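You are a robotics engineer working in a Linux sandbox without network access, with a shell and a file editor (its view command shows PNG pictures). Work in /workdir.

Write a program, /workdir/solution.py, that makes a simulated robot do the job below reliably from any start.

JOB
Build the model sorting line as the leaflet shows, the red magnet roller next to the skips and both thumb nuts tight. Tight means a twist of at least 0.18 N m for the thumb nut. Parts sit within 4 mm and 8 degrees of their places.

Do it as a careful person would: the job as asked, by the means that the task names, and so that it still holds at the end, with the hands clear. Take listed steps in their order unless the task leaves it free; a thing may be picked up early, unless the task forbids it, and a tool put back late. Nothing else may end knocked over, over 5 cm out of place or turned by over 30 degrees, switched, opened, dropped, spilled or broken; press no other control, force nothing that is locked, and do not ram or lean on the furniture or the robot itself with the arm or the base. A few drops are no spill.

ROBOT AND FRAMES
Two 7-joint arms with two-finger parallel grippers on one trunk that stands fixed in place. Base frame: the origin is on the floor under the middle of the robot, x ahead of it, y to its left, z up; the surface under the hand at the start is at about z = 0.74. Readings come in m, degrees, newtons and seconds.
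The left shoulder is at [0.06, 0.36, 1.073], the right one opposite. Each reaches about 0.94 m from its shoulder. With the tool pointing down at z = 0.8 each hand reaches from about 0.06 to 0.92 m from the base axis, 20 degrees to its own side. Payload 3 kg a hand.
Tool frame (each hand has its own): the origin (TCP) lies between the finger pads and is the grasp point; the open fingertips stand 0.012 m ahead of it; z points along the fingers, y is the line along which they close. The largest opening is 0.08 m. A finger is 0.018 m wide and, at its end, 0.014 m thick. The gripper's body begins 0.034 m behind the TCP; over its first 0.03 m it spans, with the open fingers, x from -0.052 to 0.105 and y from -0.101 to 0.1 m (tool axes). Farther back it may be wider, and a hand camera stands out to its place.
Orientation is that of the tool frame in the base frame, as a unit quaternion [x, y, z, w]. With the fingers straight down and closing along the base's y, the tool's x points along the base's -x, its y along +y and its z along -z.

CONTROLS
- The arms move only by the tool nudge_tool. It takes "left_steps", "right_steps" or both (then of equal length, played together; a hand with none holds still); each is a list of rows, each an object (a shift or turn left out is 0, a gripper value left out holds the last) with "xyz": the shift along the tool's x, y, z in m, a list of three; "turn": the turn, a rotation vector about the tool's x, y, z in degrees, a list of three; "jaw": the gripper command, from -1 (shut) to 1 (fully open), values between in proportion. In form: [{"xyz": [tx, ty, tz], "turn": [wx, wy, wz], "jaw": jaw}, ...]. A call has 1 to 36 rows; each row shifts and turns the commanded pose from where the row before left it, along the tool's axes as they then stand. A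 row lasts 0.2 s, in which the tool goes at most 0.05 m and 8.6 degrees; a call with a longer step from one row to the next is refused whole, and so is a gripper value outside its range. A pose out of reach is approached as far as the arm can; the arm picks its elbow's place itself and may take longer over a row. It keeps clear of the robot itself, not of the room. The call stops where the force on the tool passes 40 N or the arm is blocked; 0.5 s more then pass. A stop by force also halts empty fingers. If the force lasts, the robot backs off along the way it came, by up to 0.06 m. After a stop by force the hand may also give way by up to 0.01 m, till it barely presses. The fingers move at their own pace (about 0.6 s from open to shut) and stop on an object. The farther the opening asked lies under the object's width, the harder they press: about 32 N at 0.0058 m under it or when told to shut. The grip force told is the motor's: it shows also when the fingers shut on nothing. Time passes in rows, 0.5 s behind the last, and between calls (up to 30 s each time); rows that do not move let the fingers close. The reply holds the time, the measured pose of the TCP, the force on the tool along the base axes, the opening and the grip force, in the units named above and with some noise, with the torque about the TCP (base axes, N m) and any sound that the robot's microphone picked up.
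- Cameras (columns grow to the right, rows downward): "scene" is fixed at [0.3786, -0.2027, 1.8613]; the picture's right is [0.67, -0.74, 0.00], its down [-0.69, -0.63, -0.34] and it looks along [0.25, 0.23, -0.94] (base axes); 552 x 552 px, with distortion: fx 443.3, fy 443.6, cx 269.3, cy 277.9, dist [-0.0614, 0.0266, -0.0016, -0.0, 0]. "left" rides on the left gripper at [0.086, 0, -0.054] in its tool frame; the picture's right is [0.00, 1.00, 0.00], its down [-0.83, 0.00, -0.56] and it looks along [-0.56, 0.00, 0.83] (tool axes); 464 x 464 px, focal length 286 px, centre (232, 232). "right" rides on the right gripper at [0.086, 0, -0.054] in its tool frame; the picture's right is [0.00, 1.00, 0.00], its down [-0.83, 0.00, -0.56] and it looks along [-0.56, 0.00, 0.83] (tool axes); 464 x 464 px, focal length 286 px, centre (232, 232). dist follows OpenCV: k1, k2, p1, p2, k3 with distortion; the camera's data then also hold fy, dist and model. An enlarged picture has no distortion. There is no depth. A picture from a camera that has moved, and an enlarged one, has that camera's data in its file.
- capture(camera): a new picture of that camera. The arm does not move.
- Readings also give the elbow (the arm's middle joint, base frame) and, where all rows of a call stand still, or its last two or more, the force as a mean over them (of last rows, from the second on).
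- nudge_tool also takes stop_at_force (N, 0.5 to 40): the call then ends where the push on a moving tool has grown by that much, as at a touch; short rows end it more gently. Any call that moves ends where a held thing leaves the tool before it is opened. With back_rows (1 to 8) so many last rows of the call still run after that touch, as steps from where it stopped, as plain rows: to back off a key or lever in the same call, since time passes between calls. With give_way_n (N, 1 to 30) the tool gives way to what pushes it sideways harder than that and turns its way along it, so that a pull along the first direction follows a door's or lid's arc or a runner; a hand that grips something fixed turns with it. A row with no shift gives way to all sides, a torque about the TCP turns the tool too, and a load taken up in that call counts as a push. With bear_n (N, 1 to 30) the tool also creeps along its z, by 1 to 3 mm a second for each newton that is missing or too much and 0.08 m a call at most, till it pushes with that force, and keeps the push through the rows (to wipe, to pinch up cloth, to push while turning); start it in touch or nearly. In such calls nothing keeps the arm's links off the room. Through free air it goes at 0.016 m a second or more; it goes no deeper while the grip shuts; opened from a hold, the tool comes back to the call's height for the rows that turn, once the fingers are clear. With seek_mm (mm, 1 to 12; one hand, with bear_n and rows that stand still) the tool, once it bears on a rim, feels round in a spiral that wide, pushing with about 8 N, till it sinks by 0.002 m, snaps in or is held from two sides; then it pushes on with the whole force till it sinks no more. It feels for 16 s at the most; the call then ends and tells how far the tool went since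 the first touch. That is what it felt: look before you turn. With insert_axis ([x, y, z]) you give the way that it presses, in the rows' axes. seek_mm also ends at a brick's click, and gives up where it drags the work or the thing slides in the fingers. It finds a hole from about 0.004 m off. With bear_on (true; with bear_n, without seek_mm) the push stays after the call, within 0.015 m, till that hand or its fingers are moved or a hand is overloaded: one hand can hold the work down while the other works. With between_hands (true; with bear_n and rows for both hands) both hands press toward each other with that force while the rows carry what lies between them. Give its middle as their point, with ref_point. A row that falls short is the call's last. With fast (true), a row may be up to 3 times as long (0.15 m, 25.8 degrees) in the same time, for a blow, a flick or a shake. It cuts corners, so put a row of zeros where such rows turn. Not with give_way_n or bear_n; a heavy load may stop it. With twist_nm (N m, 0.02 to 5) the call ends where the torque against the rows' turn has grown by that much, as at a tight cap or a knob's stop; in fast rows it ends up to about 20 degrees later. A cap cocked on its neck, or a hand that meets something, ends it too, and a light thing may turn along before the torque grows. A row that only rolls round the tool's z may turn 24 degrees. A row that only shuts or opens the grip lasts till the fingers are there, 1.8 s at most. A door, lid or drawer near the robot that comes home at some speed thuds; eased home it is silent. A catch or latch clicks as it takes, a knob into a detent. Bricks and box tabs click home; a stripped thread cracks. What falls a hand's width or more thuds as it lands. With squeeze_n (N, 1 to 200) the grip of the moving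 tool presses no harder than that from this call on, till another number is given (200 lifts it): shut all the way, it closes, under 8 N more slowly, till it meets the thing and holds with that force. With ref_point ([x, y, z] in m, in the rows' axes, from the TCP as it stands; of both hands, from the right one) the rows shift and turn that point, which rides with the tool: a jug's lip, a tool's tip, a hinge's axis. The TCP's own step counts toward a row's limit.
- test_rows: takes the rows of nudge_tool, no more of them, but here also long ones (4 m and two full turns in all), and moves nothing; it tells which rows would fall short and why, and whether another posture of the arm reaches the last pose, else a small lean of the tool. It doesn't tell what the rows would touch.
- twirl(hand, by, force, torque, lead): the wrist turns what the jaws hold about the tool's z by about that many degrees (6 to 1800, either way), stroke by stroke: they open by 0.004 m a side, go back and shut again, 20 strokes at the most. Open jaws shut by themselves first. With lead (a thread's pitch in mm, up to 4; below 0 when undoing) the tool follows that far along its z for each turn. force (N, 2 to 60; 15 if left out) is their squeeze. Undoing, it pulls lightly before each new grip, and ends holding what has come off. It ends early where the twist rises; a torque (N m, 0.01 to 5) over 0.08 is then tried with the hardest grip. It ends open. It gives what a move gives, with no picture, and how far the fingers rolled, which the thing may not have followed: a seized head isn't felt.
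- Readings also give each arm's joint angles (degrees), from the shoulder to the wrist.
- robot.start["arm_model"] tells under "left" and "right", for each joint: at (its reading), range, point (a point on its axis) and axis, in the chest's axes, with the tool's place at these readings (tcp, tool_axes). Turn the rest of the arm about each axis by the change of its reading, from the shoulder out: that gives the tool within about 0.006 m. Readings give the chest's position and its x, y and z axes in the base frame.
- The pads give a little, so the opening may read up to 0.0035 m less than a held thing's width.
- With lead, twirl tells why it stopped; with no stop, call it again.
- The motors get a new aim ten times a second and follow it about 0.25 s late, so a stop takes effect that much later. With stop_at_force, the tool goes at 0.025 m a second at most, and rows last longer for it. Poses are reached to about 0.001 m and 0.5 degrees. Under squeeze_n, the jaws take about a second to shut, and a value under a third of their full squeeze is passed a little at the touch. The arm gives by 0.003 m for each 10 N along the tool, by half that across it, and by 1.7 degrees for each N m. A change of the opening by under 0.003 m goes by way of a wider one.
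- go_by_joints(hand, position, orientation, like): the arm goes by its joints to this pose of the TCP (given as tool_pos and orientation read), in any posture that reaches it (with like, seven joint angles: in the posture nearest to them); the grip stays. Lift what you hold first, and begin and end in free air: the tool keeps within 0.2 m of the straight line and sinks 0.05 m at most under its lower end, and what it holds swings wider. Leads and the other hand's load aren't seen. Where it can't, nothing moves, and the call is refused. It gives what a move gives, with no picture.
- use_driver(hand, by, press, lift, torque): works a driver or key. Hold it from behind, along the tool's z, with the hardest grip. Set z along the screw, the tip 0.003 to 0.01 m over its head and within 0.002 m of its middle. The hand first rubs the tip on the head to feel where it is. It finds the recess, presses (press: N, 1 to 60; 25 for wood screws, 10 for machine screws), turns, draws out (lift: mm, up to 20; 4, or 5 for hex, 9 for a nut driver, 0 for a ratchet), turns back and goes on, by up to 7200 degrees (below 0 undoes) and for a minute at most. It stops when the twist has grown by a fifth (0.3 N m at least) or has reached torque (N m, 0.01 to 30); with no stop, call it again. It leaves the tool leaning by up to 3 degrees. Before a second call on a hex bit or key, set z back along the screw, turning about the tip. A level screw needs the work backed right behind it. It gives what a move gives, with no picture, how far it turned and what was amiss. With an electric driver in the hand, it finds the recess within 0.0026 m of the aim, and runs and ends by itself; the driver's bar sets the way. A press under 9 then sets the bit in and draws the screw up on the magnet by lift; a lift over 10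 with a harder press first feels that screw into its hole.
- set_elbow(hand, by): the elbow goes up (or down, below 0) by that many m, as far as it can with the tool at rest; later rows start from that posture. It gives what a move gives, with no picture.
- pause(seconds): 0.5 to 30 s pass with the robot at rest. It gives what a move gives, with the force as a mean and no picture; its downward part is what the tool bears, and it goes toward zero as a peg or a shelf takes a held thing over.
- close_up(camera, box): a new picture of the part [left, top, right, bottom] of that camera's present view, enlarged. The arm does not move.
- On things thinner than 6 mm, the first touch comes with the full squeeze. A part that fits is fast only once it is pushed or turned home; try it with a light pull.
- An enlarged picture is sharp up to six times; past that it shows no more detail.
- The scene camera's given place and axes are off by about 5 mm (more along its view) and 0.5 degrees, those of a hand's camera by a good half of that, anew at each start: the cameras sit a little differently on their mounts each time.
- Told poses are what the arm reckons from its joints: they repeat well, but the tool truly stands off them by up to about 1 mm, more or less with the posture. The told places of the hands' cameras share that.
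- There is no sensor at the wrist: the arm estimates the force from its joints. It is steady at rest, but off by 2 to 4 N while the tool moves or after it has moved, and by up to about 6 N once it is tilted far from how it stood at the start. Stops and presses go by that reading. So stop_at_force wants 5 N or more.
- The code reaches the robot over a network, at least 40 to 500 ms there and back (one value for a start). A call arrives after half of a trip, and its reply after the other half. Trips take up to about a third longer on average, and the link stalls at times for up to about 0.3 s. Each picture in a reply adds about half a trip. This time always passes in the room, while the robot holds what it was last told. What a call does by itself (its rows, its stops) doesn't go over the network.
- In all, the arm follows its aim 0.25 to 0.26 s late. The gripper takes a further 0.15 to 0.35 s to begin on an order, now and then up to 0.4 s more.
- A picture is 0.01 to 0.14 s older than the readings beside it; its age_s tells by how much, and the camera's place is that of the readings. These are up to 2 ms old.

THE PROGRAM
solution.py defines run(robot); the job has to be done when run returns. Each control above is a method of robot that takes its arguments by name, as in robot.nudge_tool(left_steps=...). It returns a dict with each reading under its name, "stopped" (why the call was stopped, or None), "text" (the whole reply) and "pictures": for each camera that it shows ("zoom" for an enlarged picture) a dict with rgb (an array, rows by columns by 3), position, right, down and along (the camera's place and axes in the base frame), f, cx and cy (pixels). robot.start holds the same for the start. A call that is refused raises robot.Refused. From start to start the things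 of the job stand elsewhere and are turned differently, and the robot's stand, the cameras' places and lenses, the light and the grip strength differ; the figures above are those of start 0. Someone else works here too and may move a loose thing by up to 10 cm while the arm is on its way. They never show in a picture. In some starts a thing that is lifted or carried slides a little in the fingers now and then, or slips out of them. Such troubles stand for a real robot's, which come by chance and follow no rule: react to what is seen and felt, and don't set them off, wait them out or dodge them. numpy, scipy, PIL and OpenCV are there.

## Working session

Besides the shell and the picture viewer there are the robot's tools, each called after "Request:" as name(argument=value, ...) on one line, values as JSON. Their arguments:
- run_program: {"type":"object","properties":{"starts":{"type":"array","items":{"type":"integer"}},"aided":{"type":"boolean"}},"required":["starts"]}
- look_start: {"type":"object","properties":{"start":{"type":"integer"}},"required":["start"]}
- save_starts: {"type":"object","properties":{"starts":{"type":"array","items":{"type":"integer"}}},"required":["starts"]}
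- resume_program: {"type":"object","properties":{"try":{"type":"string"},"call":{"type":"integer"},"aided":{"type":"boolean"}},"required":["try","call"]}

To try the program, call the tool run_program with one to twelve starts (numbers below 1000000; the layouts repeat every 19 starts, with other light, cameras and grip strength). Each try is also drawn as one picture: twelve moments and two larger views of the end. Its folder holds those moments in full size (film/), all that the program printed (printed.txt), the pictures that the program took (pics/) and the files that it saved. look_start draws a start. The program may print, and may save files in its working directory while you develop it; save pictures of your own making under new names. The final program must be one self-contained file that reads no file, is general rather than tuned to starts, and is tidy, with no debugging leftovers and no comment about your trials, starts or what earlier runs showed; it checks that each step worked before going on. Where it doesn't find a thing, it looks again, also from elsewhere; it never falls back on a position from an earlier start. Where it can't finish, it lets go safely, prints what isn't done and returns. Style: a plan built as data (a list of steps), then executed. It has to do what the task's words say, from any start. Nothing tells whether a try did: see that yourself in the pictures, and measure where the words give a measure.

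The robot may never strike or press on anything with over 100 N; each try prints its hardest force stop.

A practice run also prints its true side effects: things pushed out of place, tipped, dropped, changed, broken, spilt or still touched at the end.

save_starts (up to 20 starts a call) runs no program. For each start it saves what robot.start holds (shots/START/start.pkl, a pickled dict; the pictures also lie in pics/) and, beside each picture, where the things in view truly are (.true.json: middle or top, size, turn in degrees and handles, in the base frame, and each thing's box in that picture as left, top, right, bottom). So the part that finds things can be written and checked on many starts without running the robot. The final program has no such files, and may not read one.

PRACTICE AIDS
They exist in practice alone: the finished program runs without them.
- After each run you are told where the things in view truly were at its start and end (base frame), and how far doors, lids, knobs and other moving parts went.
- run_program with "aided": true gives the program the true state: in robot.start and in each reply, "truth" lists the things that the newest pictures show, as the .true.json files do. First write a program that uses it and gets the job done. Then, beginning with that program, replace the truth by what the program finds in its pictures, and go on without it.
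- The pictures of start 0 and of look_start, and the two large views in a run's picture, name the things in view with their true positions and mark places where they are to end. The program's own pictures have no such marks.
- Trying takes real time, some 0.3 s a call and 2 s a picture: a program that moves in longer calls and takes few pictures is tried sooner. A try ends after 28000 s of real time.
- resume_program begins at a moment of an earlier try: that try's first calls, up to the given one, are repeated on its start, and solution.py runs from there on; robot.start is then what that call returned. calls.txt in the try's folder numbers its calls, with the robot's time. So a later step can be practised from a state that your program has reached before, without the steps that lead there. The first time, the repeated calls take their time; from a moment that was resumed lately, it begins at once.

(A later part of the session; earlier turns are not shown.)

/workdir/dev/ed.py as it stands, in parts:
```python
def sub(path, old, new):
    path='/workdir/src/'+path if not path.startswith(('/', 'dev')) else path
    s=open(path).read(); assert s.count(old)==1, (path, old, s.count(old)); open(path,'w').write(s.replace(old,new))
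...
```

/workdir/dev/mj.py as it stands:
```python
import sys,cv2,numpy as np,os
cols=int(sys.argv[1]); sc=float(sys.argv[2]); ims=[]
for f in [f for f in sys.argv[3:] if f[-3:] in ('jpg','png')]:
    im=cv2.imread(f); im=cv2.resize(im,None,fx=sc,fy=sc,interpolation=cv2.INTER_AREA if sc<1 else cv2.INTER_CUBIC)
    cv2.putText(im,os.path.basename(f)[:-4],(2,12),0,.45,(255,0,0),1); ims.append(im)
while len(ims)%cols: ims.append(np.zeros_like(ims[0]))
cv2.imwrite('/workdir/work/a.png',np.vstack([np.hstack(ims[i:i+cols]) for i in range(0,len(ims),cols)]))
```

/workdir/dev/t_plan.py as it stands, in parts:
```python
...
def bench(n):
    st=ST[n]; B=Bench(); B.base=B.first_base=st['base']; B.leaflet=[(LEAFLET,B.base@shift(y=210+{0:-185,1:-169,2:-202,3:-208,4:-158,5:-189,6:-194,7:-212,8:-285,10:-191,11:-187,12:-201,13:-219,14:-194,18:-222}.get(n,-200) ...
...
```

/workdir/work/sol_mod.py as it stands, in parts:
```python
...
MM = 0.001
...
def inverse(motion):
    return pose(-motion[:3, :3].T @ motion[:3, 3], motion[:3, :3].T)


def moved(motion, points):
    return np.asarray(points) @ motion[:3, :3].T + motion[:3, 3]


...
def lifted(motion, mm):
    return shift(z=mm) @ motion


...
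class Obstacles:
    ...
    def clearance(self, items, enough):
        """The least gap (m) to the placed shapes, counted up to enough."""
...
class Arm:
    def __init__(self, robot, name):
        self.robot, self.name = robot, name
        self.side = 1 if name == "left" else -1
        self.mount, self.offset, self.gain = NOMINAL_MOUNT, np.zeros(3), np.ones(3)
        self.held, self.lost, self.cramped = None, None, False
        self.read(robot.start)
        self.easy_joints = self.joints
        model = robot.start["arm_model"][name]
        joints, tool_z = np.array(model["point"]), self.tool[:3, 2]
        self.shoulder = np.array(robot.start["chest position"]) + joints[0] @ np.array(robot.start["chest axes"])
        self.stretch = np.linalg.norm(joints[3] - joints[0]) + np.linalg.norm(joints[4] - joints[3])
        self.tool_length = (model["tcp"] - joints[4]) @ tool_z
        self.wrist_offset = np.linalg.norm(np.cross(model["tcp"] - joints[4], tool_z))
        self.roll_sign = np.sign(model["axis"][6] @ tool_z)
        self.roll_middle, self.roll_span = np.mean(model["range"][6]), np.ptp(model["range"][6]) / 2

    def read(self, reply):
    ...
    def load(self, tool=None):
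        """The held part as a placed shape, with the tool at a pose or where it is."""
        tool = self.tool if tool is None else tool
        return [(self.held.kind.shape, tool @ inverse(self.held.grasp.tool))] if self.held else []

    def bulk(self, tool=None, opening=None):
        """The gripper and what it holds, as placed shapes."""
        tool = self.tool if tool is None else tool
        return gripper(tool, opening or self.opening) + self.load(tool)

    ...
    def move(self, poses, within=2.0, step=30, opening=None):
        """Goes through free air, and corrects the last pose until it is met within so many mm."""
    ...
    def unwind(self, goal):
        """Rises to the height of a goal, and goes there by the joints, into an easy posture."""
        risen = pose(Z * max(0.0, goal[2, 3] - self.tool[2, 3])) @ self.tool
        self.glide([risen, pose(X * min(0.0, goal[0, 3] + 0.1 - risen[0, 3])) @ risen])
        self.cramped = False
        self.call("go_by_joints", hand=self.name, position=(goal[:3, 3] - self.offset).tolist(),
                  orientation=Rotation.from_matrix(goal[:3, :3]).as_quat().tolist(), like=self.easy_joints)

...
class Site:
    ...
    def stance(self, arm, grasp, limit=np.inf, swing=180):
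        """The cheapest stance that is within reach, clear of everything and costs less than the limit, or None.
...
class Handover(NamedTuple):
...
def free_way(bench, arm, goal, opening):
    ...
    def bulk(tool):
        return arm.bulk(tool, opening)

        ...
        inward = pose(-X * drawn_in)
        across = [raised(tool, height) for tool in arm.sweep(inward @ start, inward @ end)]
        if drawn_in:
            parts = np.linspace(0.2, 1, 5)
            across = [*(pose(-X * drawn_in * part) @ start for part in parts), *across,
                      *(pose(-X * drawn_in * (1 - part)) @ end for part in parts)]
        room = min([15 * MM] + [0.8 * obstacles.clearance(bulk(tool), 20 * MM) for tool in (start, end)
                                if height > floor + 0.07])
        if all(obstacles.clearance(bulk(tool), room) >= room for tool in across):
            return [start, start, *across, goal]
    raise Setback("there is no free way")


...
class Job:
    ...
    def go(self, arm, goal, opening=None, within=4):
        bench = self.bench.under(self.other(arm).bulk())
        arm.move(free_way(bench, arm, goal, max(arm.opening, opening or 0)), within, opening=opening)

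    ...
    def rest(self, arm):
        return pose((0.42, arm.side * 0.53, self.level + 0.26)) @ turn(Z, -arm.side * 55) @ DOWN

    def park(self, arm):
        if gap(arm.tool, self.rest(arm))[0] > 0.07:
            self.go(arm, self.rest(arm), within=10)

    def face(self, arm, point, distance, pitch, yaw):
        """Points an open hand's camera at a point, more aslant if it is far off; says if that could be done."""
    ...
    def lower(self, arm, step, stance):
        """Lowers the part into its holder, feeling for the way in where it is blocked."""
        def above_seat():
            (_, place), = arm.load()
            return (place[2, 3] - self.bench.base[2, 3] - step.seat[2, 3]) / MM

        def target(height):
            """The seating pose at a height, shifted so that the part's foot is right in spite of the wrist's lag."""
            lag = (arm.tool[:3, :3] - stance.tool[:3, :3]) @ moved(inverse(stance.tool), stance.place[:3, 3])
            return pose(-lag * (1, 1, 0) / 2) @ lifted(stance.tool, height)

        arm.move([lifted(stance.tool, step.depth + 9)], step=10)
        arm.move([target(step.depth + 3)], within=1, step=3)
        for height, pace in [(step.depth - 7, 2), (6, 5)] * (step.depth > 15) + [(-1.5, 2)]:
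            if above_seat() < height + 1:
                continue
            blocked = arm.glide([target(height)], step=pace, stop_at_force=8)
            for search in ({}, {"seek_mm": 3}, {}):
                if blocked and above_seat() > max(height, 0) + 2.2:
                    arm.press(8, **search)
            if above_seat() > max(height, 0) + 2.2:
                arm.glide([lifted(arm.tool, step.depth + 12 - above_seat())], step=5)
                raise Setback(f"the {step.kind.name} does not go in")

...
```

```bash
cd /workdir; cat src/30_vision.py; cat dev/t_on.py dev/hv.py dev/ed.py
```

```text
# ---------------------------------------------------------------------------
# Vision
# ---------------------------------------------------------------------------

def tint(rgb):
    """Colour without brightness."""
    return (rgb + 8) / (rgb.sum(axis=-1, keepdims=True) + 24)


def off_colour(rgb, paint):
    return np.linalg.norm(tint(rgb) - tint(np.array(COLOURS[paint], float)), axis=-1)


def painted(rgb, paint):
    """Which colours are clearly those of a paint."""
    value = rgb.max(axis=-1)
    chroma, warmth = value - rgb.min(axis=-1), (rgb[..., 0] + 8) / (rgb[..., 2] + 8)
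    if paint == "black":
        return (value < 66) & (chroma < 10 + value * 0.25)
    if paint == "slate":
        return (value < 132) & (warmth < 1.15) & (warmth > 0.55)
    if paint == "lit white":  # facing up, white is as grey as the table, only brighter than what lies round it
        stands_out = cv2.morphologyEx(rgb[..., 2], cv2.MORPH_TOPHAT, np.ones((45, 45), np.uint8)) > 28
        return stands_out & (value > 160) & (warmth > 0.99) & (warmth < 1.43)
    off = off_colour(rgb, paint)
    if paint == "white":
        return (value > 80) & (warmth > 1.1) & (warmth < 1.43) & (off < 0.06)
    rivals = np.min([off_colour(rgb, other) for other in COLOURS if other != paint], axis=0)
    return (off <= rivals) & (off < (0.06 if paint == "wood" else 0.2))


def paint_score(rgb, paint):
    """How well each colour could be a paint in light, shade or sheen, from 0 to 1."""
    value, off = rgb.max(axis=-1), off_colour(rgb, paint)
    if paint == "black":
        return ramp(value, 105, 75) * ramp(value - rgb.min(axis=-1), 45, 28)
    if paint == "slate":
        return ramp(value, 165, 130) * ramp(off, 0.17, 0.12) * ramp(rgb[..., 0] - rgb[..., 2], 22, 10)
    if paint == "white":
        return ramp(value, 55, 90) * ramp(off, 0.085, 0.055)
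    return ramp(off, 0.26, 0.14)


def greyness(rgb):
    """How well each colour could be black paint under a strong sheen."""
    value = rgb.max(axis=-1)
    return ramp(value, 175, 140) * ramp(value - rgb.min(axis=-1), 45, 28)


def edge_match(inside, outside, paint, face, known):
    """How well the colours on the two sides of an edge suit the border of a paint, or a rim in a face's paint.

    A black part that is known to be there may shine, and may lie before something darker than itself.
    """
    brighter = np.log((outside.mean(axis=-1) + 12) / (inside.mean(axis=-1) + 12))
    if paint == "steel":
        return np.ones_like(brighter)
    if paint == "rim":
        return ramp(brighter, 0.05, 0.3) * (greyness(outside) if known and face == "black" else paint_score(outside, face))
    if paint == "step":
        return ramp(brighter, -0.03, -0.15)
    match = paint_score(inside, paint)
    if paint == "black":
        unlike = np.maximum(ramp(abs(brighter), 0.1, 0.4), ramp(np.linalg.norm(tint(outside) - tint(inside), axis=-1), 0.04, 0.1))
        return np.maximum(match * ramp(brighter, 0.1, 0.45), 0.6 * known * greyness(inside) * unlike)
    if paint == "slate":
        return match * ramp((outside - inside) @ (1, 0, -1), 10, 25)
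    if paint == "white":
        return match
    off = off_colour(outside, paint)
    return match * ramp(off - off_colour(inside, paint), 0.02, 0.1) * ramp(off, 0.07, 0.17)


class View:
    """A picture from a hand camera, its colours balanced by a gain, and where the tool stood."""

    def __init__(self, picture, arm, gain):
        self.smooth = cv2.GaussianBlur(np.asarray(picture["rgb"], np.float32), (0, 0), 0.8) * np.float32(gain)
        self.size = np.array(self.smooth.shape[1::-1])
        self.focal = float(picture["f"])
        self.middle = np.array([picture["cx"], picture["cy"]], float) - 0.5
        self.arm, self.tool = arm, arm.tool
        self.fingers = fingers(arm.tool, arm.opening)
        self.mask = functools.cache(lambda paint: painted(self.smooth, paint))

    @property
    def camera(self):
        return self.tool @ self.arm.mount

    def wood_gain(self):
        """The factors that would give the board its usual colour, where enough of it shows."""
        wood = self.smooth[self.mask("wood")]
        return COLOURS["wood"] / np.median(wood, axis=0) if len(wood) > 3000 else np.ones(3)

    def project(self, points):
        """Pixels and depths of base-frame points."""
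        local = moved(inverse(self.camera), points)
        depth = np.maximum(local[..., 2], 1e-3)
        return local[..., :2] / depth[..., None] * self.focal + self.middle, depth

    def shows(self, pixels, margin=0):
        return np.all((pixels >= margin) & (pixels <= self.size - 1 - margin), axis=-1)

    def on_level(self, pixel, height):
        """Where the ray through a pixel meets a level plane."""
        ray, eye = self.camera[:3, :3] @ np.r_[(pixel - self.middle) / self.focal, 1], self.camera[:3, 3]
        return eye + ray * (height - eye[2]) / min(ray[2], -0.05)

    def draw(self, items, paint=None, grow=0):
        """The silhouette of placed shapes, or what shows of one of their paints."""
        image = np.zeros(self.size[::-1], np.uint8)
        pieces = [(*self.project(moved(place, solid.corners)), solid.paint) for shape, place in items
                  for solid in shape.solids]
        for pixels, depth, own in sorted(pieces, key=lambda piece: -piece[1].mean()):
            if depth.max() > 0.01:
                outline = cv2.convexHull(np.round(np.clip(pixels, -4000, 4000) * 16).astype(np.int32))
                cv2.fillConvexPoly(image, outline, int(paint in (None, own)), shift=4)
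        return cv2.dilate(image, np.ones((2 * grow + 1,) * 2, np.uint8)) > 0

    def cover(self, shape, place, others):
        """Of a shape's painted surface: the share that this view could show, and the share of that found painted."""
        paint, eye = shape.solids[0].paint, self.camera[:3, 3]
        points = np.vstack([solid.skin[::3] for solid in shape.solids if solid.paint == paint])
        points = moved(place, points[~shape.blocks(moved(inverse(place), eye),
                                                   points + unit(moved(inverse(place), eye) - points) * 0.5 * MM)])
        pixels = self.project(points)[0]
        visible = self.shows(pixels) & ~hidden(eye, points + unit(eye - points) * MM, [*others, *self.fingers])
        inner = cv2.erode(np.uint8(self.draw([(shape, place)], paint)), np.ones((3, 3), np.uint8))
        columns, rows = np.round(pixels[visible]).astype(int).T
        colours = self.smooth[rows, columns][inner[rows, columns] > 0]
        return visible.mean(), paint_score(colours, paint).mean() if len(colours) else 0.0


def hidden(eye, points, items):
    """Which points lie behind one of the placed shapes."""
    result = np.zeros(len(points), bool)
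    for shape, place in items:
        result |= shape.blocks(moved(inverse(place), eye), moved(inverse(place), points))
    return result


class Edges:
    """The edge samples of a shape that one view should show, and where it does show them."""

    def __init__(self, shape, place, view, others=()):
        self.view, self.face = view, shape.solids[0].paint
        eye = moved(inverse(place), view.camera[:3, 3])
        sight = unit(shape.points - eye)
        facing = [(normals * sight).sum(axis=1) for normals in (shape.first, shape.second)]
        rim = shape.paints == "rim"
        pixels, depth = view.project(moved(place, shape.points))
        chosen = np.where(rim, facing[0] < -0.2, facing[0] * facing[1] < 0) & view.shows(pixels, 3)
        chosen = np.flatnonzero(chosen & (depth > 0.03))
        points, sight, rim, paints = shape.points[chosen], sight[chosen], rim[chosen], shape.paints[chosen]
        outward = np.cross(shape.tangents[chosen], sight)
        foreshortening = np.linalg.norm(outward, axis=1)
        hint = shape.second[chosen] + shape.first[chosen] * ~rim[:, None]
        outward = unit(outward) * np.sign((outward * hint).sum(axis=1))[:, None]
        margin = outward * (2.5 * depth[chosen] / view.focal)[:, None]
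        keep = ~shape.blocks(eye, points + (outward * 0.05 - sight) * MM + shape.first[chosen] * rim[:, None] * 0.1 * MM)
        for paint in set(paints) - {"rim"}:
            keep &= ~((paints == paint) & shape.blocks(eye, points + margin + sight * 0.3, paint))
        for side in (margin, -margin):
            keep &= ~hidden(view.camera[:3, 3], moved(place, points + side - sight * MM), [*others, *view.fingers])
        self.points, self.outward, self.paints = points[keep], outward[keep], paints[keep]
        self.lengths = (shape.lengths[chosen] * foreshortening)[keep]
        self.outline = ~np.isin(self.paints, ("rim", "step"))

    def search(self, place, reach, known=True):
        """Looks across each sample, up to reach (m) to either side, for the matching change of colour."""
        view = self.view
        pixels, depth = view.project(moved(place, self.points))
        self.normals = unit(view.project(moved(place, self.points + self.outward * 0.1 * MM))[0] - pixels)
        self.pixel_size = depth / view.focal
        limit = np.clip(reach / self.pixel_size, 2.5, 70)
        offsets = np.arange(-int(limit.max()) - 4, int(limit.max()) + 5)
        across = pixels[:, None] + self.normals[:, None] * offsets[:, None]
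        sideways = self.normals[:, None, ::-1] * [1, -1]
        colours = sum(cv2.remap(view.smooth, (across + sideways * step).astype(np.float32), None, cv2.INTER_LINEAR,
                                borderMode=cv2.BORDER_REPLICATE) for step in (-1.5, 0, 1.5)) / 3
        slope = np.linalg.norm(np.gradient(colours, axis=1), axis=2)
        inside, outside = np.roll(colours, 3, axis=1), np.roll(colours, -3, axis=1)
        match = np.ones_like(slope)
        for paint in set(self.paints):
            rows = self.paints == paint
            match[rows] = edge_match(inside[rows], outside[rows], paint, self.face, known)
        peak = (slope >= np.roll(slope, 1, axis=1)) & (slope > np.roll(slope, -1, axis=1))
        strength = peak * match * ramp(slope, 1.5, 4) * slope / (slope + 8) * view.shows(across, 1)
        nearness = np.maximum(0, 1 - 0.6 * (offsets / limit[:, None]) ** 2) * (abs(offsets) <= limit[:, None])
        best = np.clip((strength * nearness).argmax(axis=1), 1, len(offsets) - 2)
        rows = np.arange(len(best))
        before, top, after = (slope[rows, best + step] for step in (-1, 0, 1))
        fine = np.clip(0.5 * (before - after) / np.minimum(before - 2 * top + after, -1e-6), -0.5, 0.5)
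        light, dark = outside[rows, best].sum(axis=1) + 1, inside[rows, best].sum(axis=1) + 1
        fine += 0.35 * (light - dark) / (light + dark)  # a bright side bleeds into a dark one
        self.found = pixels + self.normals * (offsets[best] + fine)[:, None]
        self.trust = ramp((strength * (nearness > 0))[rows, best], 0.05, 0.35)

    def misses(self, place):
        """How far (m) the found edges lie outside the shape's edges."""
        pixels = self.view.project(moved(place, self.points))[0]
        return ((self.found - pixels) * self.normals).sum(axis=1) * self.pixel_size


class Fit(NamedTuple):
    place: np.ndarray
    support: float  # the share of the expected edges that were found in place
    evidence: float  # the length (m) of those found, less that of the others


def fit_shape(shape, place, views, firm, others=(), reaches=(4, 2, 1, 0.5), prior=None, known=True):
    """Moves a shape until its edges lie on the edges in the views.

    The result is drawn toward the prior (by default the starting place) as firmly as given;
    others are (shape, place) pairs that may hide parts of it.
    """
    prior = place if prior is None else prior
    sets = []
    for reach in np.array(reaches) * MM:
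        sets = [edges for edges in (Edges(shape, place, view, others) for view in views) if len(edges.points)]
        for edges in sets:
            edges.search(place, reach, known)
        for tolerance in reach * np.array([0.8, 0.5, 0.3, 0.3]):
            stiffness, pull = firm.copy(), -firm @ to_twist(inverse(prior) @ place)
            for edges in sets:
                misses = edges.misses(place)
                noise = np.hypot(0.4 * edges.pixel_size, 0.1 * MM)
                weights = edges.trust * edges.lengths / (8 * MM) / noise ** 2
                weights /= (1 + (misses / np.maximum(tolerance, 2 * noise)) ** 2) ** 2
                slopes = np.c_[edges.outward, np.cross(edges.points, edges.outward)]
                swell = 0.5 * edges.pixel_size * edges.outline  # blur may widen or narrow a whole outline
                shared = slopes.T @ (swell * weights) / (1 + swell ** 2 @ weights)
                stiffness += slopes.T @ (slopes * weights[:, None]) - np.outer(shared, slopes.T @ (swell * weights))
                pull += slopes.T @ (misses * weights) - shared * (swell @ (misses * weights))
            place = place @ from_twist(np.linalg.solve(stiffness, pull))
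    expected = sum(edges.lengths.sum() for edges in sets)
    found = sum(edges.lengths[(edges.trust > 0.3) & (abs(edges.misses(place)) < edges.pixel_size + 0.25 * MM)].sum()
                for edges in sets)
    return Fit(place, found / max(expected, 30 * MM), 2 * found - expected)


def likely_places(kind, view, votes, pixel, level):
    """For each way of lying, the best matches of a part's silhouette to the votes for its paint round a pixel."""
    shape, matches = kind.shape, []
    spot = np.r_[view.on_level(pixel, level + 15 * MM)[:2], level]
    margin = int(np.clip(shape.radius * view.focal / view.project(spot)[1], 12, 100))
    votes = cv2.copyMakeBorder(np.float32(votes), *[margin] * 4, cv2.BORDER_CONSTANT, value=0.4)
    for rest, attitude in attitudes(kind):
        place = kind.resting(attitude, spot)
        silhouette = view.draw([(shape, place)], kind.paint)
        if silhouette.sum() < 30:
            continue
        grown = cv2.dilate(np.uint8(silhouette), np.ones((7, 7), np.uint8))
        left, top, width, height = cv2.boundingRect(grown)
        inner, outer = (np.float32(image[top:top + height, left:left + width]) for image in (silhouette, grown))
        template = inner / inner.sum() - (outer - inner) / max(1, (outer - inner).sum())
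        window = votes[top:top + height + 2 * margin, left:left + width + 2 * margin]
        _, score, _, corner = cv2.minMaxLoc(cv2.matchTemplate(window, template, cv2.TM_CCORR))
        middle = moved(place, shape.centre)
        found = view.on_level(view.project(middle)[0] + corner - margin, middle[2])
        matches.append((score + 0.1 * (rest == 0), rest, pose(found - middle) @ place))
    chosen, least = [], max([0.35] + [match[0] - 0.2 for match in matches])
    for score, rest, place in sorted(matches, key=lambda match: -match[0]):
        rivals = [other for way, other in chosen if way == rest]
        if score > least and len(rivals) < 2 and all(
                gap(kind.nearest_twin(other, place), other)[1] > 25 for other in rivals):
            chosen.append((rest, place))
    return [place for _, place in chosen]


@functools.cache
def attitudes(kind):
    """The ways in which a part may lie (by the number of the rest), leaving out those that look alike."""
    step, found = (6 if kind.shape.radius > 65 * MM else 10), []
    twins = kind.twins[:, :3, :3]
    for (rest, up), yaw in itertools.product(enumerate(kind.rests), range(0, 360, step)):
        attitude = turn(Z, yaw) @ aligning(up, Z)
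        alike = [np.einsum("ij,kij->k", other[:3, :3], attitude[:3, :3] @ twins).max() for _, other in found]
        if max(alike, default=0) < 1 + 2 * np.cos(np.radians(step * 0.8)):
            found.append((rest, attitude))
    return found


"""search for parts that lie on the model, on saved scans"""
from hv import *
import time
from multiprocessing import Pool
def one(f):
    d,v,B=load(f); v.arm.close_up=lambda view,points: view; B.upset=True
    before=list(B.loose); t=time.process_time(); B.search(v)
    new=[th for th in B.loose if th not in before]
    txt=f"{f[9:17]} {os.path.basename(f)[:-9]} {time.process_time()-t:.0f}s "+'; '.join(f"{th.kind.name} {(moved(inverse(B.base),th.middle)*1e3).round(0)} rest {th.kind.off_rest(th.place):.0f} tilt {angle_between(th.place[:3,2],Z):.0f}" for th in new)
    im=overlay(v,[(th.kind.shape,th.place) for th in new],others=B.without(*new).in_sight()); cv2.putText(im,txt[:16],(2,12),0,.45,(255,0,0),1)
    return txt,im,bool(new)
if __name__=='__main__':
    ims=[]
    for txt,im,new in Pool(2).imap(one,sys.argv[1:]):
        print(txt,flush=True)
        if new or os.environ.get('ALL'): ims.append(cv2.resize(im,None,fx=.8,fy=.8,interpolation=cv2.INTER_AREA))
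    if ims: montage(ims[:16],4)
from dv import *
KINDS={k.name:k for k in KIT}
class A: pass
def load(path):
    d=pickle.load(open(path,'rb')); a=A(); a.tool,a.opening,a.mount=d['tool'],d['opening'],d['mount']
    v=View(d['pic'],a,d['gain']); v.rgb=np.asarray(d['pic']['rgb']); B=Bench(); st=d['state']; B.base=st['base']; B.leaflet=[(LEAFLET,p) for p in st.get('leaflet',[B.base@shift(y=10)])]
    B.built=[Built(KINDS[k],s) for k,s in st['built']]
    for k,p,db in st['loose']: t=Thing(KINDS[k],p); t.doubted=db; B.loose.append(t)
    return d,v,B
def sub(path, old, new):
    path='/workdir/src/'+path if not path.startswith(('/', 'dev')) else path
    s=open(path).read(); assert s.count(old)==1, (path, old, s.count(old)); open(path,'w').write(s.replace(old,new))
G,SH,V,A,B,P,J='10_geometry.py 20_shapes.py 30_vision.py 40_arm.py 50_bench.py 60_planner.py 70_job.py'.split()
```

```bash
cd /workdir; ls runs | tail -20; grep -n -A45 "TAKE.*pillar" runs/033_start134/log.txt | cut -c1-260 | head -90
```

```text
031_start119
031_start120
031_start122
031_start124
031_start126
031_start127
031_start128
031_start129
031_start130
031_start131
031_start132
032_start120
033_start133
033_start134
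033_start135
033_start136
033_start137
033_start138
033_start139
033_start141
37:[109] TAKE right pillar [ 164.1  -351.64   27.3 ] grasp [ 0.  0. 81.] x [0. 1. 0.] z [ 0.  0. -1.] cost 0.3 cpu 31 real 266 sim 194.7
38-[113] examine pillar off [ 0.81 -0.96 -0.06] 0.2 support 1.0
39-[116]   glide off [0.05 0.2  0.24] [-0.1   0.45  0.05] dF [ 0.5 -0.9  0.6] 
40-[117]   shut moved [ 0.   0.  -0.1  0.   0.   0. ] F [-0.8 -0.2  1.8] opening 0.0186
41-[120] held pillar change(tool) [-0.03 -0.12  1.77 -0.11 -0.33  0.21] support 0.99 opening 0.0186
42-[123] held pillar change(tool) [0.   0.06 0.01 0.07 0.06 0.03] support 0.95 opening 0.0186
43-[124] base [ 0.54  0.27 -0.3   0.02 -0.07  0.13] support 0.94
44-[126]   move 1 calls off [0.2  0.23 0.01] [-0.24 -0.01 -0.16]
45-[127]   glide off [0.1  0.18 0.21] [-0.24 -0.01 -0.16] dF [0.4 0.7 0.2] 
46-[128]   glide off [-0.1  -0.32 -0.69] [0.46 0.05 0.31] dF [-2.1 -0.3  0.6] 
47-[129]   glide off [-0.05  0.49  2.01] [ 0.04 -0.18 -0.02] dF [2.2 0.2 3.2] 
48-[134] sight pillar off [-0.03 -0.54  1.46] 0.3 support 0.95
49:[134] TAKE right pillar [ 164.18 -293.18   27.73] grasp [ 0.    2.46 80.15] x [ 0.    0.79 -0.62] z [ 0.   -0.62 -0.79] cost 1.9 cpu 36 real 339 sim 241.5
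50-[137] examine pillar off [ 1.39  0.69 -1.61] 1.3 support 1.0
51-[140]   glide off [-0.15 -0.03 -0.53] [0.18 0.12 0.11] dF [ 0.3 -0.1  0.2] 
52-[141]   shut moved [-0.06  0.   -0.08  0.01 -0.11 -0.  ] F [-1.1  1.4 -2.4] opening 0.0186
53-[144] held pillar change(tool) [ 2.42  0.13 -1.38  0.38 -1.7  -0.57] support 0.97 opening 0.0186
54-[144] >> hand_over {}
55-[147] held pillar change(tool) [-0.96 -0.27  0.61 -0.29  1.09  0.01] support 0.98 opening 0.0186
56-[153]   glide off [ 0.37 -0.34 -0.5 ] [0.01 0.01 0.02] dF [ 1.9 -0.4 -0.5] 
57-[154]   shut moved [-0.    0.03 -0.09  0.    0.    0.  ] F [-3.1 -0.3 -2.3] opening 0.0186
58-[157] << hand_over True 1.0s [[-49.7, 73.1, 86.1, 146.3, 29.8, -5.1, 69.2], [112.5, -25.1, -100.0, 149.0, 79.3, 46.2, -59.5]]
59-[157] SETBACK handed over on purpose
60-[158]   cramped right [-132.0, 58.5, 113.0, 146.6, -54.3, 75.4, -38.5] [ 0.42 -0.53  1.01] [ 0.  0. -1.]
61-[161] held pillar change(tool) [-0.18  0.    0.17  0.01  0.45 -0.06] support 1.0 opening 0.0186
62-[162] base [-0.25 -0.03 -0.14  0.01  0.03  0.01] support 0.96
63-[164]   move 1 calls off [-0.42 -0.15 -0.05] [-0.21 -0.24 -0.15]
64-[165]   glide off [0.47 0.27 0.15] [0.22 0.39 0.08] dF [-1.1  0.1  0.6] 
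65-[166] SETBACK the pillar does not go in
66-[169] held pillar change(tool) [ 0.02  0.01 -0.02 -0.01  0.02 -0.04] support 1.0 opening 0.0186
67-[170] base [-0.41  0.59 -0.17  0.08  0.06  0.03] support 0.96
68-[172]   move 1 calls off [ 0.68 -0.34 -0.15] [-0.33  0.11 -0.02]
69-[173]   glide off [ 0.18  0.28 -0.35] [-0.04 -0.28 -0.01] dF [ 0.5  1.2 -0.1] 
70-[174] SETBACK the pillar does not go in
71-[174] >> put_down {}
72-[175]   FORCE STOP ['put_down:1800', 'travel:1622', 'go:1616', 'move:911', 'glide:906', 'nudge:886', 'call:827'] [1.8, 5.5, 1.6] [-0.7, -0.1, 0.0]
73-[175]   reply nudge_tool {} | stopped in row 11 (left hand): the force on the tool passed its limit at 44 N (the readings are from after the stop); the commanded pose is now the measured one | left joints allow a turn about the tool's z of: [230.0, -130.0] 
74-[175] SETBACK the left arm was stopped: stopped in row 11 (left hand): the force on the tool passed its limit at 44 N (the readings are from after the stop); the commanded pose is now the measured one
75-[175] >> put_down {}
76-[176]   FORCE STOP ['put_down:1800', 'travel:1622', 'go:1616', 'move:911', 'glide:906', 'nudge:886', 'call:827'] [1.3, 6.7, 7.0] [-2.0, 1.0, 1.1]
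77-[176]   reply nudge_tool {} | stopped in row 7 (left hand): the force on the tool passed its limit at 44 N (the readings are from after the stop); the commanded pose is now the measured one | left joints allow a turn about the tool's z of: [210.0, -150.0] s
78-[176] SETBACK the left arm was stopped: stopped in row 7 (left hand): the force on the tool passed its limit at 44 N (the readings are from after the stop); the commanded pose is now the measured one
79-[176] >> put_down {}
80-[177]   FORCE STOP ['put_down:1800', 'travel:1622', 'go:1616', 'move:911', 'glide:906', 'nudge:886', 'call:827'] [-0.3, -0.6, -0.7] [0.2, 1.4, 1.5]
81-[177]   reply nudge_tool {} | stopped in row 6 (left hand): the force on the tool passed its limit at 58 N (the readings are from after the stop); the commanded pose is now the measured one | left joints allow a turn about the tool's z of: [210.0, -160.0] s
82-[177] SETBACK the pillar slipped out of the fingers
83-[178]   reply nudge_tool {} | None | left joints allow a turn about the tool's z of: [180.0, -190.0] heard: thud stops so far: 3, the hardest at 58 N
84-[178] UNWIND right [-132.0, 58.5, 113.0, 146.6, -54.3, 75.4, -38.5] [ 0.42 -0.53  1.01]
85-[180]   unwound [13.1, -32.1, -35.3, 144.9, -20.2, 63.7, -63.4] [-0. -0. -0.] 0.0327
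86-[185] scan right 3.7s 4 pics ?thumb nut [  11.04 -319.96   -6.36] tilt 0; +pillar [ 22.02 -85.54  43.63] tilt 180
87-[188] scan right 1.7s 2 pics +thumb nut [ -98.32 -379.25   -7.45] tilt 0
88:[188] TAKE right pillar [ 22.02 -85.54  43.63] grasp [ 0.  0. 81.] x [0. 1. 0.] z [ 0.  0. -1.] cost 1.3 cpu 46 real 572 sim 357.6
89-[191] examine pillar off [ 0.49 -0.4  -0.38] 0.3 support 0.87
90-[194]   glide off [-0.69  0.11  0.03] [-0.05  0.14  0.  ] dF [ 1.4 -3.5 -0.7] 
91-[195]   shut moved [ 0.05 -0.09 -0.    0.    0.    0.  ] F [-0.5 -1.8  1.5] opening 0.0186
92-[198] held pillar change(tool) [-0.63 -0.07  0.11  0.49 -0.03 -0.15] support 1.0 opening 0.0186
93-[200]   FORCE STOP ['work:1948', 'fit:1904', 'aim:1847', 'travel:1622', 'go:1616', 'move:911', 'glide:906', 'nudge:886', 'call:827'] [-2.2, 0.5, 0.6] [4.3, -5.4, 10.9]
94-[200]   reply nudge_tool {} | stopped in row 2 (right hand): the force on the tool passed its limit at 53 N (the readings are from after the stop); the commanded pose is now the measured one | right joints allow a turn about the tool's z of: [110.0, -250.0]
95-[200] SETBACK the pillar slipped out of the fingers
96-[205] scan right 1.7s 4 pics +pillar [-157.36   45.96  -11.81] tilt 90
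97:[205] TAKE right pillar [-157.36   45.96  -11.81] grasp [ 0.    5.93 79.73] x [ 0.    0.68 -0.73] z [ 0.   -0.73 -0.68] cost 5.3 cpu 50 real 636 sim 383.9
98-[208] examine pillar off [-0.8   0.35 -1.23] 0.5 support 0.77
99-[211]   glide off [-1.17  4.5   6.03] [ 0.34 -0.66  0.56] dF [ 1.3  0.5 -0.2] stopped in row 6 
100-[212] SETBACK the fingers met something on their way down
101:[212] TAKE right pillar [-158.16   46.3   -12.88] grasp [ 0.    5.93 79.73] x [ 0.    0.68 -0.73] z [ 0.   -0.73 -0.68] cost 6.6 cpu 52 real 662 sim 403.3
102-[215] examine pillar off [-0.02  0.85 -0.54] 0.2 support 0.76
103-[218]   glide off [-0.94  6.07  5.92] [ 0.45 -0.51  0.26] dF [0.3 0.  3.7] stopped in row 6 
104-[219] SETBACK the fingers met something on their way down
105:[219] TAKE right pillar [-158.18   47.15  -12.81] grasp [ 0.    5.93 79.73] x [ 0.    0.68 -0.73] z [ 0.   -0.73 -0.68] cost 7.5 cpu 55 real 680 sim 414.0
106-[222] examine pillar off [-0.39  0.19 -0.51] 0.4 support 0.78
107-[225]   glide off [-1.72  5.6   6.03] [ 0.18 -0.48 -0.04] dF [-0.6  1.6  0.3] stopped in row 6 
108-[226] SETBACK the fingers met something on their way down
109:[226] TAKE right pillar [-158.57   47.34  -12.94] grasp [ 0.    5.93 79.73] x [ 0.    0.68 -0.73] z [ 0.   -0.73 -0.68] cost 8.4 cpu 57 real 701 sim 425.1
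110-[229] examine pillar off [-0.94  2.58 -0.71] 0.2 support 0.78
111-[232]   glide off [-1.05  5.1   6.03] [ 0.66 -0.69  0.73] dF [-1.  -1.2 -0.5] stopped in row 6 
112-[233] SETBACK the fingers met something on their way down
113:[233] TAKE right pillar [-159.52   49.92  -12.89] grasp [ 0.    5.93 79.73] x [ 0.    0.68 -0.73] z [ 0.   -0.73 -0.68] cost 9.2 cpu 60 real 721 sim 436.4
114-[236] examine pillar off [ 0.    1.13 -0.59] 0.5 support 0.78
115-[239]   glide off [-1.41  4.3   5.59] [ 0.55 -0.64  0.25] dF [ 0.3 -0.4  1.9] stopped in row 6 
116-[240] SETBACK the fingers met something on their way down
117:[240] TAKE right pillar [-159.52   51.05  -12.76] grasp [ 0.    5.93 79.73] x [ 0.    0.68 -0.73] z [ 0.   -0.73 -0.68] cost 10.2 cpu 62 real 740 sim 447.9
118-[243] examine pillar off [-0.86  3.22 -1.96] 0.6 support 1.0
119-[246]   glide off [-0.41  5.33  5.91] [ 0.43 -0.7   0.34] dF [-2.1  0.   3.5] stopped in row 6 
120-[247] SETBACK the fingers met something on their way down
121:[247] TAKE right pillar [-160.38   54.28  -12.82] grasp [ 0.    5.93 79.73] x [ 0.    0.68 -0.73] z [ 0.   -0.73 -0.68] cost 11.2 cpu 65 real 759 sim 459.0
122-[250] examine pillar off [ 0.37 -0.04 -1.34] 0.5 support 1.0
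123-[254]   glide off [-0.89  4.92  5.85] [ 0.76 -0.73  0.08] dF [ 1.2 -1.9 -0.4] stopped in row 6 
124-[255] SETBACK the fingers met something on their way down
125-[256] END todo 6 sim 478.7 cpu 67 real 784
126-[256] JMAX {'right': array([132.4,  80.6, 120.7, 151.1,  79.2,  97.5, 107.9]), 'left': array([112.6,  55.7, 100.1, 151.5,  79.3,  73.4,  99.8])}
```

```bash
cd /workdir; python3 - <<'E'
import sys; sys.path.insert(0,'dev')
from ed import *
sub(J,'''            (_, place), = arm.load()
            return (place[2, 3] - self.bench.base[2, 3] - step.seat[2, 3]) / MM
''','''            (shape, place), = arm.load()
            return (moved(place, shape.centre) - moved(seat, shape.centre))[2] / MM
''')
sub(J,'moved(inverse(stance.tool), stance.place[:3, 3])','moved(inverse(stance.tool), seat[:3, 3])')
sub(J,'''        arm.move([lifted(stance.tool, step.depth + 9)], step=10)
''','''        seat = self.bench.base @ step.seat
        arm.move([lifted(stance.tool, step.depth + 9)], step=10)
''')
sub(P,'''        if all(obstacles.clearance(bulk(tool), room) >= room for tool in across):
''','''        if obstacles.clearance(bulk(start), MM) > 0 and all(obstacles.clearance(bulk(tool), room) >= room for tool in across):
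''')
sub(A,'''        self.held, self.lost, self.cramped = None, None, False
        self.read(robot.start)
        self.easy_joints = self.joints
''','''        self.held, self.lost, self.cramped, self.easy_joints = None, None, False, None
        self.read(robot.start)
''')
sub(A,'like=self.easy_joints)','like=self.easy_joints or self.joints)')
sub(J,'''            self.go(arm, self.rest(arm), within=10)
''','''            self.go(arm, self.rest(arm), within=10)
        arm.easy_joints = arm.easy_joints or arm.joints
''')
E
grep -n -A60 "slipped" runs/033_start133/log.txt | cut -c1-230 | head -80; ls runs/033_start133/dbg/*scan.pkl | wc -l
```

```text
33:[98] SETBACK the feed chute slipped out of the fingers
34-[102] examine feed chute off [ 2.9  -1.91  0.54] 95.7 support 0.1
35-[108] scan left 2.5s 2 pics 
36-[123] scan left 4.0s 2 pics 
37-[148] scan left 2.6s 2 pics 
38-[169] scan left 3.5s 2 pics 
39-[179] SETBACK the right arm does not reach its pose
40-[179] UNWIND right [-9.3, -98.5, 78.7, 173.7, 80.0, 88.0, -3.0] [ 0.27 -0.17  0.94]
41-[181]   unwound [36.5, -46.2, -53.8, 142.9, -37.5, 73.1, -49.3] [-0. -0.  0.] 0.08
42-[184] SETBACK the right arm does not reach its pose
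43-[184] UNWIND right [51.2, -96.6, -57.5, 173.8, -65.8, 92.3, 14.2] [ 0.32 -0.37  1.  ]
44-[186]   unwound [36.4, -46.3, -53.7, 143.0, -37.4, 72.8, -49.1] [0. 0. 0.] 0.08
45-[189] SETBACK the right arm does not reach its pose
46-[193] SETBACK the left arm does not reach its pose
47-[193] UNWIND left [-58.2, -98.8, 64.2, 173.8, 70.2, 97.6, -76.2] [0.32 0.37 0.97]
48-[195]   unwound [28.7, -39.7, -48.2, 143.6, -30.7, 68.6, -54.8] [ 0. -0. -0.] 0.0797
49-[198] SETBACK the left arm does not reach its pose
50-[198] UNWIND left [43.5, -94.3, -57.2, 173.8, -64.4, 89.2, 7.3] [0.32 0.4  1.  ]
51-[200]   unwound [28.6, -39.8, -48.2, 143.6, -30.8, 68.6, -54.5] [-0.  0.  0.] 0.0797
52-[203] SETBACK the left arm does not reach its pose
53-[203] UNWIND left [35.5, -89.7, -57.7, 173.8, -64.5, 81.6, -4.7] [0.33 0.42 1.  ]
54-[205]   unwound [28.8, -39.8, -48.2, 143.6, -30.7, 68.7, -54.7] [-0. -0. -0.] 0.0797
55-[208] scan left 4.8s 2 pics 
56-[209] UNWIND right [54.8, -72.1, -68.6, 145.0, -62.4, 87.2, -32.4] [ 0.42 -0.53  1.01]
57-[211]   unwound [36.4, -46.1, -53.7, 143.0, -37.4, 72.8, -49.1] [ 0.  0. -0.] 0.08
58-[218] scan right 3.9s 2 pics 
59-[226] scan left 3.7s 2 pics 
60-[244]   cramped right [128.4, -26.4, -114.3, 116.8, -35.5, 61.6, -37.7] [ 0.62 -0.29  0.97] [-0.05 -0.13 -0.99]
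61-[245] UNWIND right [128.4, -26.4, -114.3, 116.8, -35.5, 61.6, -37.7] [ 0.62 -0.29  0.97]
62-[247]   unwound [43.9, -53.6, -57.9, 141.9, -43.9, 78.5, -43.7] [ 0.  0. -0.] 0.08
63-[248]   cramped right [134.9, -48.0, -116.7, 90.2, -50.7, 76.1, -41.5] [ 0.73 -0.36  0.97] [-0.04 -0.14 -0.99]
64-[249] UNWIND right [134.9, -48.0, -116.7, 90.2, -50.7, 76.1, -41.5] [ 0.73 -0.36  0.97]
65-[251]   unwound [44.1, -54.7, -58.1, 142.0, -44.7, 78.8, -43.1] [-0. -0.  0.] 0.08
66-[252]   cramped right [163.7, -55.2, -118.9, 75.3, -51.1, 83.6, -24.7] [ 0.72 -0.11  0.97] [-0.05 -0.13 -0.99]
67-[253] UNWIND right [163.7, -55.2, -118.9, 75.3, -51.1, 83.6, -24.7] [ 0.72 -0.11  0.97]
68-[255]   unwound [36.4, -46.4, -53.7, 143.1, -37.6, 72.8, -49.2] [-0.  0.  0.] 0.08
69-[274] scan right 3.1s 2 pics 
70-[277] scan right 3.3s 2 pics 
71-[289] scan left 2.7s 2 pics 
72-[307] scan right 2.7s 2 pics 
73-[316] scan right 2.2s 2 pics 
74-[324] scan left 1.9s 2 pics 
75-[325] END todo 8 sim 892.5 cpu 213 real 1212
76-[325] JMAX {'right': array([163.7,  98.6, 118.9, 174. ,  81. ,  94.2,  88.7]), 'left': array([ 58.9,  98.8,  64.3, 173.9,  70.3,  97.6, 167.9])}
17
```

```bash
cd /workdir; ls runs/033_start133/ runs/033_start133/dbg | head -90; sed -n 20,34p runs/033_start133/log.txt | cut -c1-220; python3 dev/mj.py 4 0.8 $(ls runs/033_start133/dbg/*reject.jpg | head -16)
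```

```text
runs/033_start133/:
calls.txt
dbg
film
film.png
log.txt
pics
printed.txt
solution.py

runs/033_start133/dbg:
001_7_calib.jpg
002_14_calib.jpg
003_17_leaflet.jpg
003_17_leaflet.pkl
004_20_found.jpg
004_20_found.pkl
005_21_found.jpg
005_21_found.pkl
006_22_found.jpg
006_22_found.pkl
007_23_reject.jpg
007_23_reject.pkl
008_24_found.jpg
008_24_found.pkl
009_25_found.jpg
009_25_found.pkl
010_26_found.jpg
010_26_found.pkl
011_27_found.jpg
011_27_found.pkl
012_27_scan.jpg
012_27_scan.pkl
013_31_found.jpg
013_31_found.pkl
014_32_found.jpg
014_32_found.pkl
015_33_found.jpg
015_33_found.pkl
016_34_found.jpg
016_34_found.pkl
017_35_found.jpg
017_35_found.pkl
018_36_found.jpg
018_36_found.pkl
019_36_scan.jpg
019_36_scan.pkl
020_39_found.jpg
020_39_found.pkl
021_39_scan.jpg
021_39_scan.pkl
022_42_found.jpg
022_42_found.pkl
023_42_scan.jpg
023_42_scan.pkl
024_45_examine.jpg
024_45_examine.pkl
025_52_held.jpg
025_52_held.pkl
026_55_held.jpg
026_55_held.pkl
027_56_base.jpg
027_56_base.pkl
028_56_base.jpg
028_56_base.pkl
029_64_sight.jpg
029_64_sight.pkl
030_67_examine.jpg
030_67_examine.pkl
031_74_held.jpg
031_74_held.pkl
032_77_held.jpg
032_77_held.pkl
033_78_base.jpg
033_78_base.pkl
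034_78_base.jpg
034_78_base.pkl
035_86_sight.jpg
035_86_sight.pkl
036_90_examine.jpg
036_90_examine.pkl
037_97_held.jpg
037_97_held.pkl
038_102_examine.jpg
038_102_examine.pkl
039_108_reject.jpg
039_108_reject.pkl
040_108_scan.jpg
040_108_scan.pkl
041_123_reject.jpg
[70]   glide off [-0.04  0.84  0.12] [-0.14  0.08 -0.16] dF [1.6 1.9 0.9] 
[71]   shut moved [-0.2  -0.4   0.1  -0.23  0.11  0.  ] F [-0.4 -0.3  0. ] opening 0.0434
[74] held green skip change(tool) [-0.71  0.    1.2   0.28 -0.46  0.  ] support 0.83 opening 0.0434
[77] held green skip change(tool) [ 0.5  -0.05  2.07 -0.21  0.32 -0.07] support 0.86 opening 0.0434
[78] base [-0.46 -0.29  0.03 -0.04  0.07  0.05] support 0.82
[80]   move 1 calls off [-0.04  0.32  0.76] [-0.15 -0.09  0.02]
[81]   glide off [ 0.16 -0.28  1.56] [ 0.31 -0.09 -0.1 ] dF [-0.7  0.   4.1] 
[86] sight green skip off [ 0.04 -0.16  1.27] 0.5 support 0.9
[86] TAKE left feed chute [158.1    7.95  34.6 ] grasp [ 0.  2. 79.] x [0. 1. 0.] z [ 0.  0. -1.] cost 0.5 cpu 30 real 196 sim 132.0
[90] examine feed chute off [ 0.9  -0.95 -0.84] 0.3 support 0.9
[93]   glide off [ 0.27  0.2  -0.67] [-0.12  0.35  0.02] dF [-1.4 -1.5  0. ] 
[94]   shut moved [ 0.04 -0.22 -0.    0.02  0.11  0.  ] F [ 0.8  0.7 -1. ] opening 0.0497
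[97] held feed chute change(tool) [-0.81 -0.    0.27  0.13  0.19 -0.11] support 0.9 opening 0.0497
[98] SETBACK the feed chute slipped out of the fingers
[102] examine feed chute off [ 2.9  -1.91  0.54] 95.7 support 0.1
```

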